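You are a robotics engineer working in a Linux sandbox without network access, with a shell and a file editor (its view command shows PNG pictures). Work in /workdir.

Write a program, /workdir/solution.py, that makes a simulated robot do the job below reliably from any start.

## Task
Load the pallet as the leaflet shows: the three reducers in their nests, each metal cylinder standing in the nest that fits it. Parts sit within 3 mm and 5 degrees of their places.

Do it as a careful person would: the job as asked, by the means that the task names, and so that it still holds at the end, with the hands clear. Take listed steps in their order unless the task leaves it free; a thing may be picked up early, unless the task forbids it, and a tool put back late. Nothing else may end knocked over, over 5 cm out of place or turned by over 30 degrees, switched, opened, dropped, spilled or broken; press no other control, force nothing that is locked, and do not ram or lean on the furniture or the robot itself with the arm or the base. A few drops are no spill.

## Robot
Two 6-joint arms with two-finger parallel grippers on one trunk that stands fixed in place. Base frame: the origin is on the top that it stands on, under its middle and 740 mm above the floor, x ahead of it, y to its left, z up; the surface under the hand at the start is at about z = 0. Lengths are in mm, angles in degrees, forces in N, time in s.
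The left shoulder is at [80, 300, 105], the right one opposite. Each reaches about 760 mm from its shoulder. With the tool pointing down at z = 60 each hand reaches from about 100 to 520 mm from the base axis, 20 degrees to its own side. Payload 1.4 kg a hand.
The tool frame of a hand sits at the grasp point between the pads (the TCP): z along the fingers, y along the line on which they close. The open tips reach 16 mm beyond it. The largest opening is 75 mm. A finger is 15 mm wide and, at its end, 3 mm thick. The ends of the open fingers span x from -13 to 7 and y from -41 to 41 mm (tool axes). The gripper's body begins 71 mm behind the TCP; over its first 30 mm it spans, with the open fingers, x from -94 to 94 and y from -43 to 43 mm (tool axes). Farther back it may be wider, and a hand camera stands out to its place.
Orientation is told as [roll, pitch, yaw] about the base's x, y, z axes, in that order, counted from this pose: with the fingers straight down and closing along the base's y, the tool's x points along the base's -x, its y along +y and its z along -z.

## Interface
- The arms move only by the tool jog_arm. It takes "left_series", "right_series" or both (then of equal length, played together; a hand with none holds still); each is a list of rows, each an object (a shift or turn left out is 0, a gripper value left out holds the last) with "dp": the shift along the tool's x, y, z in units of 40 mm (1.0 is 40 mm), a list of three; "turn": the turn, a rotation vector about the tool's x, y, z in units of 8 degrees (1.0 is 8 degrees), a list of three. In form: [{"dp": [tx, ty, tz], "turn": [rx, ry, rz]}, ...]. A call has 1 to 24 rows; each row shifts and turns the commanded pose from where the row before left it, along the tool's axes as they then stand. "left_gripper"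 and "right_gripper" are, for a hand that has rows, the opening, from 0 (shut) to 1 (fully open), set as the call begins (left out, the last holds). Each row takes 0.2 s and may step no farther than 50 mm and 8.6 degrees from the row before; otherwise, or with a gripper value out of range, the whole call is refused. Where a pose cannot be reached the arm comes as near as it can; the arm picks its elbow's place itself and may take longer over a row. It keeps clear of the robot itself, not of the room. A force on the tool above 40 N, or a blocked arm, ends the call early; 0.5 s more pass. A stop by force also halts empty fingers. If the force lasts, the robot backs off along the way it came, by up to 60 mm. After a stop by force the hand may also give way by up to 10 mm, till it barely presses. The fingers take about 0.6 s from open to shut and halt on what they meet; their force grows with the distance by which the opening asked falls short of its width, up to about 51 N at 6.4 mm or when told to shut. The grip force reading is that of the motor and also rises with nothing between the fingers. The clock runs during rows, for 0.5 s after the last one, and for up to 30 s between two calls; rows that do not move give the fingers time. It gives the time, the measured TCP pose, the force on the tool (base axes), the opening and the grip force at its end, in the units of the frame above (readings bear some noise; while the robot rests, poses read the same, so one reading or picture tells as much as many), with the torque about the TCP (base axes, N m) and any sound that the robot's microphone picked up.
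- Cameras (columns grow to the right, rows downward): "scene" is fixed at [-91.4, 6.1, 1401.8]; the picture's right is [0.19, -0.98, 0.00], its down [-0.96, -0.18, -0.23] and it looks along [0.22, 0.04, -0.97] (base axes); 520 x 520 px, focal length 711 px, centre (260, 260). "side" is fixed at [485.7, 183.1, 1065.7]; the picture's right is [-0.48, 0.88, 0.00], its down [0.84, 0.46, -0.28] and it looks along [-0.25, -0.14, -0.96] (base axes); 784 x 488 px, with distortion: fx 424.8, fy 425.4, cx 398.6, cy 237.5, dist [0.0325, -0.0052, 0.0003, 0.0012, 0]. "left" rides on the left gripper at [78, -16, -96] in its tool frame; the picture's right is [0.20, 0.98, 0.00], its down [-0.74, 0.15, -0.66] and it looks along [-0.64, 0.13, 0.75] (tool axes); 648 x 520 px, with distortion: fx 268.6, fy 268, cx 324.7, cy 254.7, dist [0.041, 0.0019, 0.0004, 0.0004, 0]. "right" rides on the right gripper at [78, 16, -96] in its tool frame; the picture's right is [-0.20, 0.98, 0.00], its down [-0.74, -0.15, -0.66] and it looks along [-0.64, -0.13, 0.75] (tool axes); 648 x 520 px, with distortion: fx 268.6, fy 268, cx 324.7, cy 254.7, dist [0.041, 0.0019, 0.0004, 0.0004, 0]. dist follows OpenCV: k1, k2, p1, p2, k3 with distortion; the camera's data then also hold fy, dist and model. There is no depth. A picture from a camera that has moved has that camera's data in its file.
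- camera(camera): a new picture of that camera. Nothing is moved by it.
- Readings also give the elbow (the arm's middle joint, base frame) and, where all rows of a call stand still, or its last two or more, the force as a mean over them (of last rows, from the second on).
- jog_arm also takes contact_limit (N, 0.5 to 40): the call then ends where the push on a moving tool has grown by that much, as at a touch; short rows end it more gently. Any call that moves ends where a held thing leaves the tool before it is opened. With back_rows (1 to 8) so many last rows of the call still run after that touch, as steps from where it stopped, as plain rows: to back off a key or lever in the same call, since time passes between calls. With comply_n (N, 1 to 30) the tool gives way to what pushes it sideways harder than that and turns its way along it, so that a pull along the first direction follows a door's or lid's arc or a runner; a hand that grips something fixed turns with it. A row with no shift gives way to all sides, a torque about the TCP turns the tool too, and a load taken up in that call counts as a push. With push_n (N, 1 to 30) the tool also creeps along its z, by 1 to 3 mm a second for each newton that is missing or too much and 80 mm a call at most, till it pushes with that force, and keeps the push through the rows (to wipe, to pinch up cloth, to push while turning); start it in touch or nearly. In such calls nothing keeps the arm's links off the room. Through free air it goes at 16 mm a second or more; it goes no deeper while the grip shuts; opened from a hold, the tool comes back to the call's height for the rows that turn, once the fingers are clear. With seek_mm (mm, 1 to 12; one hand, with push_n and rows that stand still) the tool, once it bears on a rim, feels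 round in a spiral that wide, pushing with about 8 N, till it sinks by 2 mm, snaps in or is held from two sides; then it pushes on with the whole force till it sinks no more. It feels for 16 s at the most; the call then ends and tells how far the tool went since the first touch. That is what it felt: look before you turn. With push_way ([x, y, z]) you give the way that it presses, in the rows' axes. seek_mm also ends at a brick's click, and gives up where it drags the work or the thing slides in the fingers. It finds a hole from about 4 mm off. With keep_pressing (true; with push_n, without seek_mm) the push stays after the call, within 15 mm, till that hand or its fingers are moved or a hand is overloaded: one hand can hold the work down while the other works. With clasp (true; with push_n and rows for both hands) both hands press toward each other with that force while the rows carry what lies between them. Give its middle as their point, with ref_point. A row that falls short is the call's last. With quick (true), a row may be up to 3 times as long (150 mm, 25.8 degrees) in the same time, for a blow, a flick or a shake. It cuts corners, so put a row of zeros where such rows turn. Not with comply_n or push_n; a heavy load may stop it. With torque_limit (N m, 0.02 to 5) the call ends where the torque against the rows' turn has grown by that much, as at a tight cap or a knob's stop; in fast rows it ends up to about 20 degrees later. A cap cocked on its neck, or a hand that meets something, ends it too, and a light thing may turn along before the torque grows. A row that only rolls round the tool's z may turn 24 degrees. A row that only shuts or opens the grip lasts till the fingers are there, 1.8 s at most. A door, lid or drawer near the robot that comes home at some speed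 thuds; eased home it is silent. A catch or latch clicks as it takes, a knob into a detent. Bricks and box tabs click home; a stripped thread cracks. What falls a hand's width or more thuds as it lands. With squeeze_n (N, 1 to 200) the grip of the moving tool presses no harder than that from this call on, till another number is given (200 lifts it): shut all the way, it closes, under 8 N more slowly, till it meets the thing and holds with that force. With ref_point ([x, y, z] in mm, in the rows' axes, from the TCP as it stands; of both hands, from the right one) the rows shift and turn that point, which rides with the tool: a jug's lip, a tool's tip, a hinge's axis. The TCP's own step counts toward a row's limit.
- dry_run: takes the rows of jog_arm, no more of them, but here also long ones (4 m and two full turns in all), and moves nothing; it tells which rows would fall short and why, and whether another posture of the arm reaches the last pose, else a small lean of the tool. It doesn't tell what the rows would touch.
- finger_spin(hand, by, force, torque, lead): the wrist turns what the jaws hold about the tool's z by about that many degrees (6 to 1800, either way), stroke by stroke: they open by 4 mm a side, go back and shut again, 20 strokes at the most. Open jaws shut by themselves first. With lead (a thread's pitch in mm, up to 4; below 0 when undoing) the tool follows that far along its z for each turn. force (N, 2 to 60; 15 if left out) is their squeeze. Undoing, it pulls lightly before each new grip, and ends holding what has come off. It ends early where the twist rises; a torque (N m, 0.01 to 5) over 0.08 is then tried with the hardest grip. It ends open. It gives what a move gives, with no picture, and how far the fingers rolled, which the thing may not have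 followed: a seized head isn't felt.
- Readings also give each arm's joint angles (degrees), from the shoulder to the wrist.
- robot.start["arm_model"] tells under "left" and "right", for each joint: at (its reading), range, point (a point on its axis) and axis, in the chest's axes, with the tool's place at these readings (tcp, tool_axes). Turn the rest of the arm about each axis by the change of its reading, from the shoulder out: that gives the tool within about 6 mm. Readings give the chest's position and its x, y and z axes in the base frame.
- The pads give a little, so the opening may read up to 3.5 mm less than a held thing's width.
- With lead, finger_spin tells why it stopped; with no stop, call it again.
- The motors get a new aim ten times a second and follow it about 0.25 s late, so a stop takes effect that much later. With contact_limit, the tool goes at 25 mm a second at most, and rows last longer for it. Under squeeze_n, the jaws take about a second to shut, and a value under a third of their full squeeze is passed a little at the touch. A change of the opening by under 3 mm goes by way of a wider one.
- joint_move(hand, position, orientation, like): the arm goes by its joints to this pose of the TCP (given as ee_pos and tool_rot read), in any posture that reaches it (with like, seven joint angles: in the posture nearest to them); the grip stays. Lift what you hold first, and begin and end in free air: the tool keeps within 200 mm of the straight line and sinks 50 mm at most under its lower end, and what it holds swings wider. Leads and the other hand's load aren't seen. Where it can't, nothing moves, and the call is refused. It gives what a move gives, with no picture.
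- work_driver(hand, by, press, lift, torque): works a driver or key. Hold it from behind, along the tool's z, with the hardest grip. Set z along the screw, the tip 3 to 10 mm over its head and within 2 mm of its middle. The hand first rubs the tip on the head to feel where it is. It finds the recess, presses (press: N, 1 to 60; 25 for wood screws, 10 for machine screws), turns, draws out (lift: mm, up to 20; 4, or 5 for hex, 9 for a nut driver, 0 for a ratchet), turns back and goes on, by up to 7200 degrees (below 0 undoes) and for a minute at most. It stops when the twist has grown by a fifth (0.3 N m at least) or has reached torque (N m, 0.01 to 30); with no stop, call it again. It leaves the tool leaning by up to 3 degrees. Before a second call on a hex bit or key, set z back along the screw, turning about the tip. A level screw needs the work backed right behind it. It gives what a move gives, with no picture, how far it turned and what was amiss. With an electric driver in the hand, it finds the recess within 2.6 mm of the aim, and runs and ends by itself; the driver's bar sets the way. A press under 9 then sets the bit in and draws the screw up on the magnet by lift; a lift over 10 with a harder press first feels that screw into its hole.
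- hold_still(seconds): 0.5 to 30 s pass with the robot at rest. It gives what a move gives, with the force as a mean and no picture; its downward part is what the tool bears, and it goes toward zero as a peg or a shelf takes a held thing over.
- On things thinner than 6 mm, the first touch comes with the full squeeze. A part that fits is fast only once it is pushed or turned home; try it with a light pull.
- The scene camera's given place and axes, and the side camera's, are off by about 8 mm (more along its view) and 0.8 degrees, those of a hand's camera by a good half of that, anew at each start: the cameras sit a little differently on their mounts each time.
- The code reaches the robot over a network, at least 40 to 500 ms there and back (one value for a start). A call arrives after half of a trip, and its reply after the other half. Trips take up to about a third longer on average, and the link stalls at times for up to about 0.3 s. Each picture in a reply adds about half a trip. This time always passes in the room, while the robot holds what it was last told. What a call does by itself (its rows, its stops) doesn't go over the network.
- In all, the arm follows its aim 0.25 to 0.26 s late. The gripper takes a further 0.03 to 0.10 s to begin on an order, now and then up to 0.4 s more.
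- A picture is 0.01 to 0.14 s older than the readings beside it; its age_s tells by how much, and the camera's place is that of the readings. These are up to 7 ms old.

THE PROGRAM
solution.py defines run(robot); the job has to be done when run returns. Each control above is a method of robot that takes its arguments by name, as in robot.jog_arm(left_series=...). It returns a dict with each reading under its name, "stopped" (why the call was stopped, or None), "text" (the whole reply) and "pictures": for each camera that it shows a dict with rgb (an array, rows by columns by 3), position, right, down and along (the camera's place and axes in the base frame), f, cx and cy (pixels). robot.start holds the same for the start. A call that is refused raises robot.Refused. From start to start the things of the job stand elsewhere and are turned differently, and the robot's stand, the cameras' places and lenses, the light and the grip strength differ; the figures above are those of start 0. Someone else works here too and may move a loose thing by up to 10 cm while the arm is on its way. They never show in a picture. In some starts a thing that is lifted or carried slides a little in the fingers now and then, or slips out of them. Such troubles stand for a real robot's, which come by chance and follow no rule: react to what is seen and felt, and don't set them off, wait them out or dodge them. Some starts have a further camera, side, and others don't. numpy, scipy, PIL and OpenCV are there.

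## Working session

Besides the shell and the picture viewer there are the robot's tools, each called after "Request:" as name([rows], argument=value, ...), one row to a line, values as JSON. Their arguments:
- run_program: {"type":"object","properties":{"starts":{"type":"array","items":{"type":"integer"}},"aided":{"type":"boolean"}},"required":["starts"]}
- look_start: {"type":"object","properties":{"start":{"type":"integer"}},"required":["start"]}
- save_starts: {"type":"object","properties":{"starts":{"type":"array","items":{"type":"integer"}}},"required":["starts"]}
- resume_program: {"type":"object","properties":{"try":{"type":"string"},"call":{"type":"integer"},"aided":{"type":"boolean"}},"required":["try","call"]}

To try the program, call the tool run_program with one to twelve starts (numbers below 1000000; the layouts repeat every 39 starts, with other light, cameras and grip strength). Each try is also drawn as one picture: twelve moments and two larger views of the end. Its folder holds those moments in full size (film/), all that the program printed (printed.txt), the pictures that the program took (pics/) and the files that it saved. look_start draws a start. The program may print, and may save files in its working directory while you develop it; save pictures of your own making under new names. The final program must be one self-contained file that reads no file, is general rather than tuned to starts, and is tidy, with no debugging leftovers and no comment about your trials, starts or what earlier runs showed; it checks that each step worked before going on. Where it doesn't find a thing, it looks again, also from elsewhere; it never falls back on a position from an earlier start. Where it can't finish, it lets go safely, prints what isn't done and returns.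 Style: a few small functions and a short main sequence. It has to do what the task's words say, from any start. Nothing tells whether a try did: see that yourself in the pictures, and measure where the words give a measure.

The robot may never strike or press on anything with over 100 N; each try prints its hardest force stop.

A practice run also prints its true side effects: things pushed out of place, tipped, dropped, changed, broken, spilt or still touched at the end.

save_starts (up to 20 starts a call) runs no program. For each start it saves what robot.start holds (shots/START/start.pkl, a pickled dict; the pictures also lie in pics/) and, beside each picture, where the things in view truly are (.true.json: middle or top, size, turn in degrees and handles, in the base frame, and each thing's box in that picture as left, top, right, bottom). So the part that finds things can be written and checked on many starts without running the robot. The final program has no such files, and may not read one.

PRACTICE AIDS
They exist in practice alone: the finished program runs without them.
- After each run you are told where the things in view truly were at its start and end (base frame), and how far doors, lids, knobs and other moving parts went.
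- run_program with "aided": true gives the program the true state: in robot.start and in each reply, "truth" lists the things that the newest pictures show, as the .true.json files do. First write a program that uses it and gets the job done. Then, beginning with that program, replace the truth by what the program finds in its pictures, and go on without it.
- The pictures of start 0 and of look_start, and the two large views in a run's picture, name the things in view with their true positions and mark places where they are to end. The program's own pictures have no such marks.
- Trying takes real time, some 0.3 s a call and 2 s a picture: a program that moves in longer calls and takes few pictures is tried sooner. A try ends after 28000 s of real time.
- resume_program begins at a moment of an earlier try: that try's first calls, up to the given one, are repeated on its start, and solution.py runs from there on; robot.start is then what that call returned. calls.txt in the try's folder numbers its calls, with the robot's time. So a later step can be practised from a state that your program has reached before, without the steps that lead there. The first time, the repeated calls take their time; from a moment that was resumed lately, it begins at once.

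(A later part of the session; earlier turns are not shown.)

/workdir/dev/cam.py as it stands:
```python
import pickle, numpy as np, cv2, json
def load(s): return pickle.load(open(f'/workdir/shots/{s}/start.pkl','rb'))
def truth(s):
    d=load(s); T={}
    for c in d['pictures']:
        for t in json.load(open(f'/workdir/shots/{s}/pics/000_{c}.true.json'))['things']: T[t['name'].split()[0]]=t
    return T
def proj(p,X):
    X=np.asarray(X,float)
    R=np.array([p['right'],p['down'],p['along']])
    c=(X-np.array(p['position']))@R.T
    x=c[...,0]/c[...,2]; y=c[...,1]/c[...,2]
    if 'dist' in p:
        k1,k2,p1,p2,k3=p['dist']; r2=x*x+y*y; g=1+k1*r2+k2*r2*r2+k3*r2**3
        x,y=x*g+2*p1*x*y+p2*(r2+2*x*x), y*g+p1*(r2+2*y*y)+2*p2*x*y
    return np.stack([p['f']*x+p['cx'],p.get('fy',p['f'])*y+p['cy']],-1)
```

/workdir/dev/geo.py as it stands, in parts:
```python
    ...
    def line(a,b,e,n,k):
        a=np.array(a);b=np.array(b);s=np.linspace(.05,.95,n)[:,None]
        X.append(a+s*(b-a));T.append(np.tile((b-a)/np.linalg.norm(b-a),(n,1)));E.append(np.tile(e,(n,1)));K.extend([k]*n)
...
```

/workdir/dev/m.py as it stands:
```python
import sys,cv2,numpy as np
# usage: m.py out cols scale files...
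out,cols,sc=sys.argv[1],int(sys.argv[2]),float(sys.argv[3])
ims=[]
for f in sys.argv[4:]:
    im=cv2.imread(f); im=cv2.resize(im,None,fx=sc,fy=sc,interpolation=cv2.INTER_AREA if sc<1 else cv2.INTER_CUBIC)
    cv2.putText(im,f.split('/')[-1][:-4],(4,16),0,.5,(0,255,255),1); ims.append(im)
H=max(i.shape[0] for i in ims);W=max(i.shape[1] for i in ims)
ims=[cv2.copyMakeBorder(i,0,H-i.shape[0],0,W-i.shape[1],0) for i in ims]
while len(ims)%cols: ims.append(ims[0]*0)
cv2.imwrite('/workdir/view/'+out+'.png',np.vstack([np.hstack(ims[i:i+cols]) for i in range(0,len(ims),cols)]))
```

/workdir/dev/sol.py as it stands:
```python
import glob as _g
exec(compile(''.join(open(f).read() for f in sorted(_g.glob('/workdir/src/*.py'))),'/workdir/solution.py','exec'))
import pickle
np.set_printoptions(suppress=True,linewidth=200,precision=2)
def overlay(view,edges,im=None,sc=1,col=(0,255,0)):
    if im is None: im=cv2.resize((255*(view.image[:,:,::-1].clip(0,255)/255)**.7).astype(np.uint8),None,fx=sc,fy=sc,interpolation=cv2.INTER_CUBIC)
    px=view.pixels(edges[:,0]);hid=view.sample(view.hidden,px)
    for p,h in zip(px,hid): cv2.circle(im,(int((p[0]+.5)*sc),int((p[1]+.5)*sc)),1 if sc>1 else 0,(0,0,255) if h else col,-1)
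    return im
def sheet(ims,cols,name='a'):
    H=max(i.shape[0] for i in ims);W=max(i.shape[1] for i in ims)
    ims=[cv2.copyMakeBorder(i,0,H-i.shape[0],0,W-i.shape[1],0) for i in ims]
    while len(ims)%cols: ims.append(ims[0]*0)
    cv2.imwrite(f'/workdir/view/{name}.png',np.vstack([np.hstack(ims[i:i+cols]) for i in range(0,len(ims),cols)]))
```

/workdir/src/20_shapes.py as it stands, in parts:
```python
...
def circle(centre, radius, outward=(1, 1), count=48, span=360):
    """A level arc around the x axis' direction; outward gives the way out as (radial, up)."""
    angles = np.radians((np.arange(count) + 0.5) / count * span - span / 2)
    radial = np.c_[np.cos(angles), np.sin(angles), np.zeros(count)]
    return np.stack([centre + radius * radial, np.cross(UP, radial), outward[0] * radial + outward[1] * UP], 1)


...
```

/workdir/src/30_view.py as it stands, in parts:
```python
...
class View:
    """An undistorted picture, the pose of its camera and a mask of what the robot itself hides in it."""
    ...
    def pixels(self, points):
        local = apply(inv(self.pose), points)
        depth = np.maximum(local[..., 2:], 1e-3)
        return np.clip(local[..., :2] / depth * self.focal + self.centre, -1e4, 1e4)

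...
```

```bash
cd /workdir && cat dev/exp3.py dev/parts.py dev/cal1.py dev/cal3.py dev/fing.py; ls shots/0 shots/0/pics; cat shots/0/pics/000_scene.true.json | head -60
```

```text
import numpy as np
from scipy.spatial.transform import Rotation as Rot
DOWN=np.diag([-1.,1,-1])
PTS=np.array([[60,0,64],[80,0,105],[80,0,369],[325,0,429],[364.4,0,355],[325,0,319.8]])
AX=np.array([[0,0,-1],[0,1,0],[0,1,0],[0,1,0],[1,0,0],[0,0,1.]])
REF=np.array([0,0,90,90,90,0.])
LO=np.array([-148,-88,2,-88,2,-118.]);HI=np.array([173,118,175,88,178,118.])
SG={'left':1,'right':-1}
def rod(a,t):
    K=np.array([[0,-a[2],a[1]],[a[2],0,-a[0]],[-a[1],a[0],0]]);return np.eye(3)+np.sin(t)*K+(1-np.cos(t))*K@K
def fk(side,q,full=False):
    s=SG[side];R=np.eye(3);t=np.array([0,300.*s,0]);ps=[];ax=[];Fs=[]
    for p,a,d in zip(PTS,AX*[s,1,s],np.radians(q-REF)):
        ps.append(R@p+t);ax.append(R@a)
        Q=rod(a,d);t=t+R@(p-Q@p);R=R@Q;Fs.append((R,t))
    T=np.eye(4);T[:3,3]=R@[281,0,188.7]+t;T[:3,:3]=R@DOWN
    return (T,np.array(ps),np.array(ax),Fs) if full else T
def ik(side,T):
    s=SG[side];R=T[:3,:3]
    w=T[:3,3]+R@[-44,0,-166.3]-[60,300*s,105]
    th=np.arctan2(w[1],w[0]);B=rod([0,0,1],-th);R=B@R
    z=R[:,2];pitch=np.arctan2(-z[0],-z[2]);q5=np.arcsin(z[1])
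    R6=(rod([0,1,0],pitch)@rod([1,0,0],q5)).T@R@DOWN;q6=np.arctan2(R6[1,0],R6[0,0])
    x,h=np.hypot(w[0],w[1])-20+74*np.sin(pitch),w[2]+74*np.cos(pitch)
    a,b=264,np.hypot(245,60);c=(x*x+h*h-a*a-b*b)/(2*a*b)
    if abs(c)>1:return None
    e=np.arccos(c);q2=np.arctan2(x,h)-np.arctan2(b*np.sin(e),a+b*c);q3=e-np.arctan2(245,60)
    return REF+np.degrees([-s*th,q2,q3,pitch-q2-q3,s*q5,s*q6])
import pickle
def tool(p,yaw,tilt):
    T=np.eye(4);T[:3,:3]=Rot.from_euler('ZY',[yaw,-tilt],degrees=True).as_matrix()@DOWN;T[:3,3]=p;return T
LOG=[]
class Arm:
    def __init__(s,robot,side):
        s.robot=robot;s.side=side;s.read(robot.start);s.cmd=s.T.copy()
    def read(s,r):
        s.r=r;s.T=np.eye(4);s.T[:3,3]=r[s.side+'_ee_pos'];s.T[:3,:3]=Rot.from_euler('xyz',r[s.side+'_tool_rot'],degrees=True).as_matrix()@DOWN
        s.q=np.array(r[s.side+'_joint angles'])[[0,1,3,4,5,6]]
    def goq(s,q,**kw):
        q0=ik(s.side,s.cmd);T=fk(s.side,q)
        n=int(max(1,np.ceil(np.linalg.norm(T[:3,3]-s.cmd[:3,3])/25),np.ceil(np.linalg.norm(q-q0)/5)));rows=[]
        for i in range(1,n+1):
            T=fk(s.side,q0+(q-q0)*i/n);D=np.linalg.inv(s.cmd)@T;s.cmd=T
            rows.append({'dp':(D[:3,3]/40).tolist(),'turn':(Rot.from_matrix(D[:3,:3]).as_rotvec(degrees=True)/8).tolist()})
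        for i in range(0,n,24): r=s.robot.jog_arm(**{s.side+'_series':rows[i:i+24]},**kw)
        qp=s.q;s.read(r)
        LOG.append(dict(kind='move',side=s.side,cmd=q,cmd0=q0,q0=qp,q=s.q,T=s.T,F=r[s.side+'_ft_force'],t=r['time'],stopped=r['stopped']))
    def pic(s,cam=None):
        r=s.robot.camera(camera=cam or s.side)
        LOG.append(dict(kind='pic',side=s.side,q=s.q,T=s.T,cam=cam or s.side,pic=r['pictures'][cam or s.side],w=s.r[s.side+'_grip_width']))
BAND=np.array([.45,1.25,1.2,1.35,1.2,1.2])
def play(s,qs,**kw):
    rows=[]
    for q in qs:
        T=fk(s.side,q);D=np.linalg.inv(s.cmd)@T;s.cmd=T
        rows.append({'dp':(D[:3,3]/40).tolist(),'turn':(Rot.from_matrix(D[:3,:3]).as_rotvec(degrees=True)/8).tolist()})
    r=s.robot.jog_arm(**{s.side+'_series':rows},**kw);s.read(r);s.q=ik(s.side,s.T)
    if r['stopped']:print(r['stopped'])
def err(s,q):
    T=fk(s.side,q);return np.r_[s.T[:3,3]-T[:3,3],Rot.from_matrix(s.T[:3,:3]@T[:3,:3].T).as_rotvec(degrees=True),s.q-q]
from sol import *
from cam import truth
from scipy.optimize import minimize
def hide_hand(v,T,w=75.1):
    for sg in (-1,1):
        c=apply(T,finger_corners(w,sg))
        for a in range(len(c)-1):v.hide(c[a:a+2],6)
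def load_views(run,s,sel):
    L=pickle.load(open(f'/workdir/runs/{run}/log.pkl','rb'));return [L[i] for i in sel]
tr=truth(0);L=pickle.load(open('/workdir/runs/004_start0/log.pkl','rb'))
ims=[]
for name,i in (('green',9),('red',9),('blue',12),('blue',11),('steel',16),('brass',16),('copper',17),('aluminium',18)):
    P=[p for p in PARTS if p.name.startswith(name)][0];e=L[i];v=View(e['pic']);T=np.eye(4);T[:3,:3]=e['R'];T[:3,3]=e['p'];hide_hand(v,T)
    F=flat_pose(*tr[name]['centre'][:2]);out=lambda eye:silhouette(P.tubes,eye)
    F=v.search(out,F,v.pose,[0,0,[-15,0,15],np.arange(-8,8.1,.7),np.arange(-8,8.1,.7),0],1.5)
    f=v.fit(out,F,[15,15,15,4,4,.01],reaches=(6,6,4,3,2,2))
    def tubes(x):
        if P.bore:
            b,rb,zf,cb,ct=x;return np.array([(0,0,b,rb-cb,0,1.5),(0,0,b,rb,1.5,zf),(0,0,b,29,zf,30),(0,0,b+ct,29,30,32)])
        r,h=P.radius,P.height;return np.array([(0,0,0,r-x[0],0,1),(0,0,0,r,1,h-1),(0,0,0,r-x[1],h-1,h)])
    def cost(x):
        o=lambda eye:silhouette(tubes(x),eye);g=v.fit(o,f.frame,[15,15,15,4,4,.01],reaches=(3,2,2))
        px,n=v.project(placed(g.frame,o(apply(inv(g.frame),v.eye))));k=v.sample(v.hidden,px)==0
        d,c=v.nearest_edges(px[k],n[k],3,False);return np.average(np.minimum(abs(d),1),weights=np.minimum(c,10))
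    x=np.array([P.bore,25,18,1,2.]) if P.bore else np.array([1.,1.])
    for st in (1,.5,.25):
      for rep in range(2):
        for j in range(len(x)):
            C=[x+np.eye(len(x))[j]*st*k for k in (0,-1,1)];x=C[np.argmin([cost(c)+1e-3*k for k,c in enumerate(C)])]
    o=lambda eye:silhouette(tubes(x),eye);g=v.fit(o,f.frame,[15,15,15,4,4,.01],reaches=(3,2,2))
    print(name,x,round(cost(x),2),round(f.share,2),round(g.share,2),g.frame[:3,3],rotation_vector(g.frame))
    c=(v.pixels(apply(g.frame,[0,0,P.height/2]))*3).astype(int)+240;im=cv2.copyMakeBorder(overlay(v,placed(g.frame,o(apply(inv(g.frame),v.eye))),sc=3),240,240,240,240,0)
    ims.append(im[c[1]-220:c[1]+220,c[0]-220:c[0]+220])
sheet(ims,4)
from geo import *
import ik as K
g=np.array([-116.5,83,8,33.4,25.7,8,26,2,-192.5,192.2,54.7,-192.5,-168.5,55.])
out={}
for s in (7,1,14):
    L,tr=pickle.load(open(f'/workdir/runs/005_start{s}/log.pkl','rb'));t=tr['loading pallet']
    P=pose(Rot.from_euler('z',t['yaw'],degrees=True).as_matrix(),[*t['centre'][:2],0]);res=[];last={}
    for k,e in enumerate(L):
        if e['kind']!='pic':continue
        pic=e['pic'];prep(pic);m=fingermask(e['side']);T0=np.linalg.inv(P)@campose(pic)
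        best=None
        for init in ([T0@last[e['side']]] if e['side'] in last else [])+[None]:
            T=coarse(pic,T0,g,m) if init is None else init
            try:T,r,H=fitpose(pic,T,g,m)
            except Exception as x:continue
            n=(abs(r)<.4).sum()
            if best is None or n>best[0]:best=(n,T,r,H)
            if n>.75*len(r) and n>150:break
        n,T,r,H=best;good=n>.7*len(r) and n>100
        if good:last[e['side']]=np.linalg.inv(T0)@T
        res.append(dict(side=e['side'],q=e['q'],Tt=e['T'],Tc=P@T,T0=campose(pic),good=good,H=H,n=n,mv=L[k-1]))
    out[s]=res;print(s,sum(r['good'] for r in res),len(res))
pickle.dump(out,open('cal1.pkl','wb'))
for r in out[7][::3]:
    D=r['Tc']@np.linalg.inv(r['T0']);print(r['side'],r['good'],r['n'],np.round(r['Tc'][:3,3]-r['T0'][:3,3],1),np.round(Rot.from_matrix(D[:3,:3]).as_rotvec(degrees=True),1),r['q'])
r=out[7][0];print((np.linalg.inv(r['Tt'])@r['T0']).round(4));r=out[1][-1];print((np.linalg.inv(r['Tt'])@r['T0']).round(4))
import re
src=open('cal2.py').read()
src=src.replace("M=np.linalg.inv(D[0]['Tt'])@D[0]['T0']","M=mount(s,side)").replace("K.ik(side,r['Tt'])","K.ik(side,r['T0']@np.linalg.inv(M))").replace(",('off+flex+gsign',(1,0,1))","").replace("('off+flex',(1,0,0)),","")
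from geo import *
from cam import load
import ik as K
def mount(s,side):
    d=load(s);T=pose(Rot.from_euler('xyz',d[side+'_tool_rot'],degrees=True).as_matrix()@K.DOWN,d[side+'_ee_pos'])
    return np.linalg.inv(T)@campose(d['pictures'][side])
exec(src)
np.set_printoptions(precision=4)
for side in ('left','right'):
    Ms=np.array([mount(s,side) for s in range(40)]);print(Ms.mean(0)[:3],Ms.std(0).max(0))
print(sorted(set((load(s)['pictures']['left']['f'],load(s)['pictures']['left']['rgb'].shape) for s in range(40))))
import matplotlib;matplotlib.use('Agg');import matplotlib.pyplot as plt
fig,ax=plt.subplots(4,6,figsize=(18,10))
for k,(s,side) in enumerate([(7,'left'),(7,'right'),(1,'left'),(14,'right')]):
    L,_=pickle.load(open(f'/workdir/runs/005_start{s}/log.pkl','rb'));L=[e for e in L if e['kind']=='move' and e['side']==side]
    for j in range(6):
        x=np.array([e['cmd'][j]-e['q0'][j] for e in L]);y=np.array([e['cmd'][j]-e['q'][j] for e in L])
        ax[k,j].scatter(np.clip(x,-6,6)+np.sign(x)*np.log(np.maximum(abs(x)/6,1)),y,s=10,c=[e['q'][1] for e in L]);ax[k,j].grid()
plt.tight_layout();plt.savefig('/workdir/view/a.png',dpi=90)
import sol
from sol import *
import ik as K
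from tri import mount
q=np.array([20,25,75,70,80,30.]);print(abs(forward('right',q)-K.fk('right',q)).max(),inverse('right',forward('right',q)),inverse('left',forward('left',q)))
V=[]
def srch(v): return v.search(lambda e:finger_outline(75.1),np.eye(4),v.pose,[np.arange(-10,11,2),np.arange(-10,11,2),np.arange(-15,16,5),0,0,0],2)
for s in (7,1,14):
    L,_=pickle.load(open(f'/workdir/runs/005_start{s}/log.pkl','rb'))
    for side in SIDES:
        P=[e['pic'] for e in L if e['kind']=='pic' and e['side']==side]
        v=View({**P[0],'rgb':np.mean([p['rgb'] for p in P],0)});v.pose=mount(s,side);V.append([v,srch(v),75.1])
for it in range(8):
    M=[]
    for e in V:
        v,F,w=e;f=v.fit(lambda eye:finger_outline(w),F,[5,5,5,.4,.4,.4],reaches=(5,4,3) if it==0 else (3,2),signed=True);F=e[1]=f.frame
        px,n=v.project(placed(F,finger_outline(w)));o,c=v.nearest_edges(px,n,5,True);M.append((px+o[:,None]*n,n))
    F0=sol.FINGER.copy()
    def f(x):
        sol.FINGER[:5,1:]=F0[:5,1:]+x[:10].reshape(5,2);r=[];sol.FINGER[0,2]=1.8
        for k,(v,F,w) in enumerate(V):
            G=F@pose(x[10+6*k:13+6*k],x[13+6*k:16+6*k])
            r+=[((v.pixels(placed(G,finger_outline(w))[:,0])-M[k][0])*M[k][1]).sum(1)*np.tile(np.r_[[4]*3,[1]*48],2),rotation_vector(G)/.4*.3,G[:3,3]/5*.3]
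        return np.concatenate(r)
    r=least_squares(f,np.zeros(46),loss='soft_l1');f(r.x)
    for k,e in enumerate(V):e[1]=e[1]@pose(r.x[10+6*k:13+6*k],r.x[13+6*k:16+6*k])
print(sol.FINGER,np.median(abs(r.fun)))
for v,F,w in V:
    D=inv(v.pose)@inv(F)@v.pose;print(D[:3,3],rotation_vector(D),F[:3,3])
sheet([overlay(v,placed(F,finger_outline(w)),sc=3)[540:1000,560:1400] for v,F,w in V[:2]],2)

from cam import load
for side in SIDES:
    R=[]
    for s in range(40):
        v=View(load(s)['pictures'][side]);v.pose=mount(s,side);f=v.fit(lambda e:finger_outline(75.1),srch(v),[5,5,5,.4,.4,.4],reaches=(5,4,3,2),signed=True);R.append(np.r_[f.frame[:3,3],f.share])
    R=np.array(R);k=R[:,3]>.7;print(side,k.sum(),R[k].mean(0),R[k].std(0),abs(R[k]).max(0))
shots/0:
pics
start.pkl

shots/0/pics:
000_left.json
000_left.png
000_left.true.json
000_right.json
000_right.png
000_right.true.json
000_scene.json
000_scene.png
000_scene.true.json
000_side.json
000_side.png
000_side.true.json
{"time_s": 0.0, "things": [{"name": "loading pallet", "centre": [266.0, 174.0, 16.0], "size": [385.0, 110.0, 32.0], "yaw": -101.0, "tilt": 0, "foot_top_z": [0.0, 32.0], "box": [149, 178, 325, 292]}, {"name": "blue reducer", "centre": [324.0, 479.0, 16.0], "size": [58.0, 58.0, 32.0], "yaw": -7.0, "tilt": 0, "foot_top_z": [0.0, 32.0], "box": [71, 166, 92, 195]}, {"name": "red reducer", "centre": [508.0, 275.0, 16.0], "size": [58.0, 58.0, 32.0], "yaw": -134.0, "tilt": 0, "foot_top_z": [0.0, 32.0], "box": [192, 107, 215, 128]}, {"name": "green reducer", "centre": [468.0, 107.0, 16.0], "size": [58.0, 58.0, 32.0], "yaw": -137.0, "tilt": 0, "foot_top_z": [0.0, 32.0], "box": [263, 130, 291, 160]}, {"name": "steel cylinder", "centre": [418.0, -203.0, 29.0], "size": [40.0, 40.0, 58.0], "yaw": -104.0, "tilt": 0, "foot_top_z":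 [0.0, 58.0], "box": [411, 178, 436, 205]}, {"name": "copper cylinder", "centre": [256.0, -105.0, 38.0], "size": [25.0, 25.0, 75.0], "yaw": -29.0, "tilt": 0, "foot_top_z": [0.0, 75.0], "box": [355, 248, 373, 269]}, {"name": "aluminium cylinder", "centre": [170.0, -227.0, 35.0], "size": [50.0, 50.0, 70.0], "yaw": -46.0, "tilt": 0, "foot_top_z": [0.0, 70.0], "box": [403, 297, 436, 328]}, {"name": "brass cylinder", "centre": [404.0, -107.0, 33.0], "size": [32.0, 32.0, 65.0], "yaw": -137.0, "tilt": 0, "foot_top_z": [0.0, 65.0], "box": [366, 177, 386, 202]}, {"name": "leaflet", "centre": [668.0, 140.0, 133.0], "size": [420.0, 193.0, 265.0], "yaw": -90.0, "tilt": 0, "foot_top_z": [0.0, 265.0], "box": [173, 0, 395, 117]}]}
```

```bash
cd /workdir && python3 dev/m.py a 4 0.75 shots/0/pics/000_scene.png shots/0/pics/000_side.png shots/0/pics/000_left.png shots/0/pics/000_right.png shots/7/pics/000_scene.png shots/7/pics/000_side.png shots/7/pics/000_left.png shots/7/pics/000_right.png shots/14/pics/000_scene.png shots/14/pics/000_side.png shots/14/pics/000_left.png shots/14/pics/000_right.png
```

```text
(no output)
```

View /workdir/view/a.png

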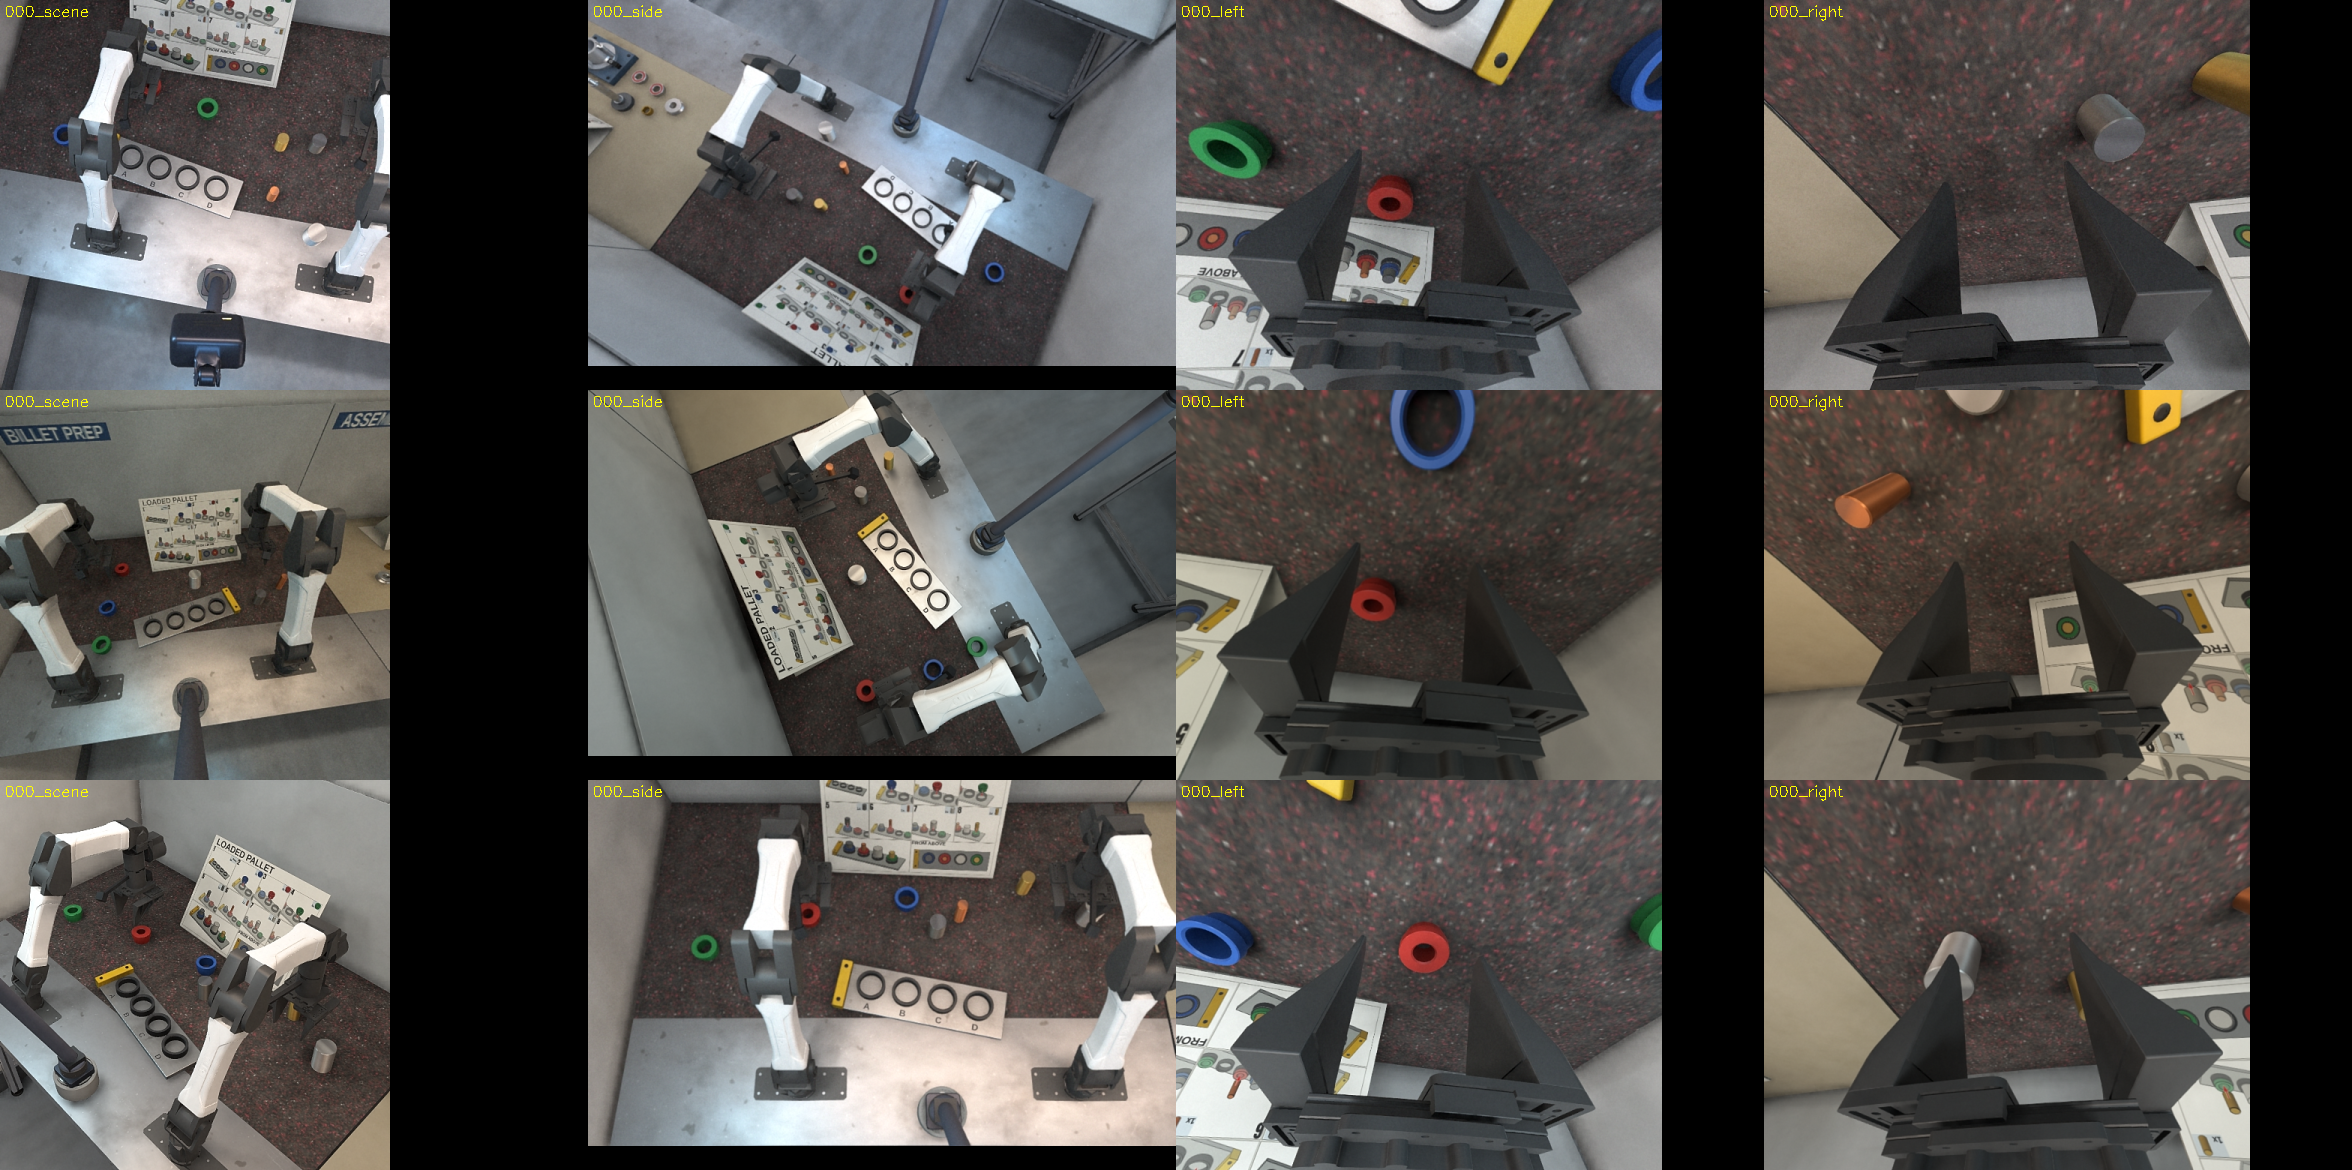

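```bash
cd /workdir/dev && cat > walls.py <<'EOF'
from sol import *
from cam import load,truth
ims=[]
import sys
for s in map(int,sys.argv[1:]):
    d=load(s);v=View(d['pictures']['side'])
    X,Y=np.meshgrid(np.arange(1000,-200,-4.),np.arange(1000,-1000,-4.),indexing='ij')
    px=v.pixels(np.dstack([X,Y,0*X])).astype(np.float32)
    im=cv2.remap(v.image[:,:,::-1].astype(np.uint8),px[...,0],px[...,1],1)
    for y in (700,800,-700,-800):cv2.line(im,((1000-y)//4,0),((1000-y)//4,300),(0,255,0),1)
    for x in (700,800):cv2.line(im,(0,(1000-x)//4),(500,(1000-x)//4),(0,255,0),1)
    for n,t in truth(s).items():cv2.circle(im,(int((1000-t['centre'][1])/4),int((1000-t['centre'][0])/4)),2,(0,255,255),-1)
    cv2.putText(im,str(s),(4,16),0,.5,(0,255,255),1);ims.append(im)
sheet(ims,4)
EOF
python3 walls.py 0 1 2 3 4 5 6 8 9 10 11 12 13 15 16 17
python3 - <<'EOF'
import sys;sys.path.insert(0,'/workdir/dev')
from cam import *
for s in range(39):
    for n,t in truth(s).items():
        x,y=t['centre'][:2]
        if n not in('leaflet','loading') and (abs(y)>540 or x>560):print(s,n,x,y,end=' | ')
EOF
```

```text
2 red 183.0 550.0 | 2 belt 295.0 -676.0 | 3 red 307.0 637.0 | 5 brass 301.0 -582.0 | 10 red 278.0 559.0 | 12 brass 142.0 -555.0 | 18 belt 345.0 -676.0 | 19 blue 162.0 547.0 | 19 red 362.0 652.0 | 19 belt 295.0 -676.0 | 24 red 412.0 541.0 | 25 red 479.0 558.0 | 28 red 168.0 552.0 | 28 belt 345.0 -626.0 | 29 blue 371.0 614.0 | 29 red 179.0 657.0 | 31 blue 367.0 564.0 | 34 steel 608.0 -190.0 | 38 green 435.0 565.0 | 
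```

View /workdir/view/a.png

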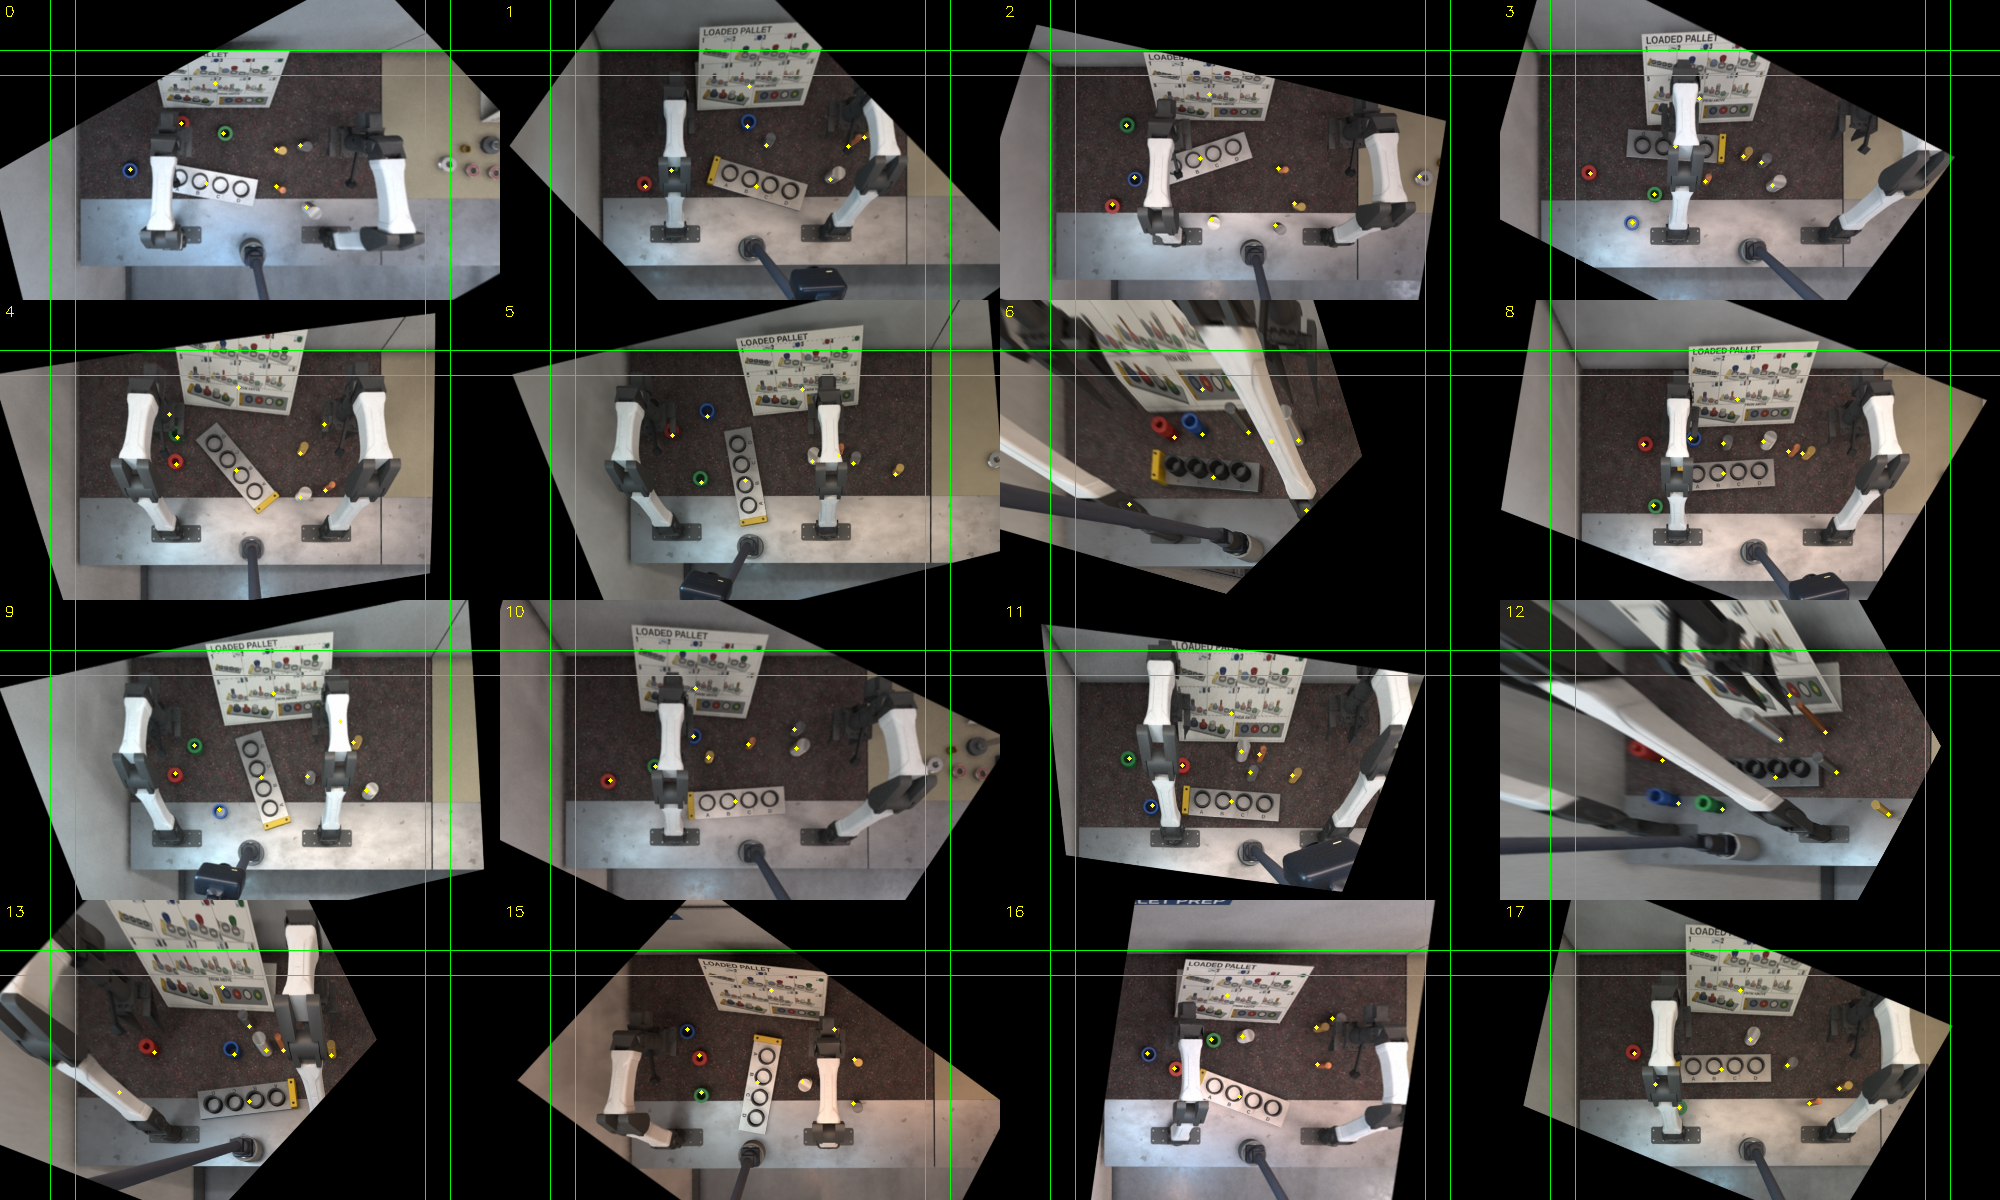

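```bash
cd /workdir/dev && python3 walls.py 3 19 29 25 31 38 34 24 && cp ../view/a.png ../view/b.png && cd .. && python3 dev/m.py a 4 0.75 shots/3/pics/000_side.png shots/19/pics/000_side.png shots/29/pics/000_side.png shots/5/pics/000_side.png shots/3/pics/000_scene.png shots/19/pics/000_scene.png shots/29/pics/000_scene.png shots/5/pics/000_scene.png
```

```text
(no output)
```

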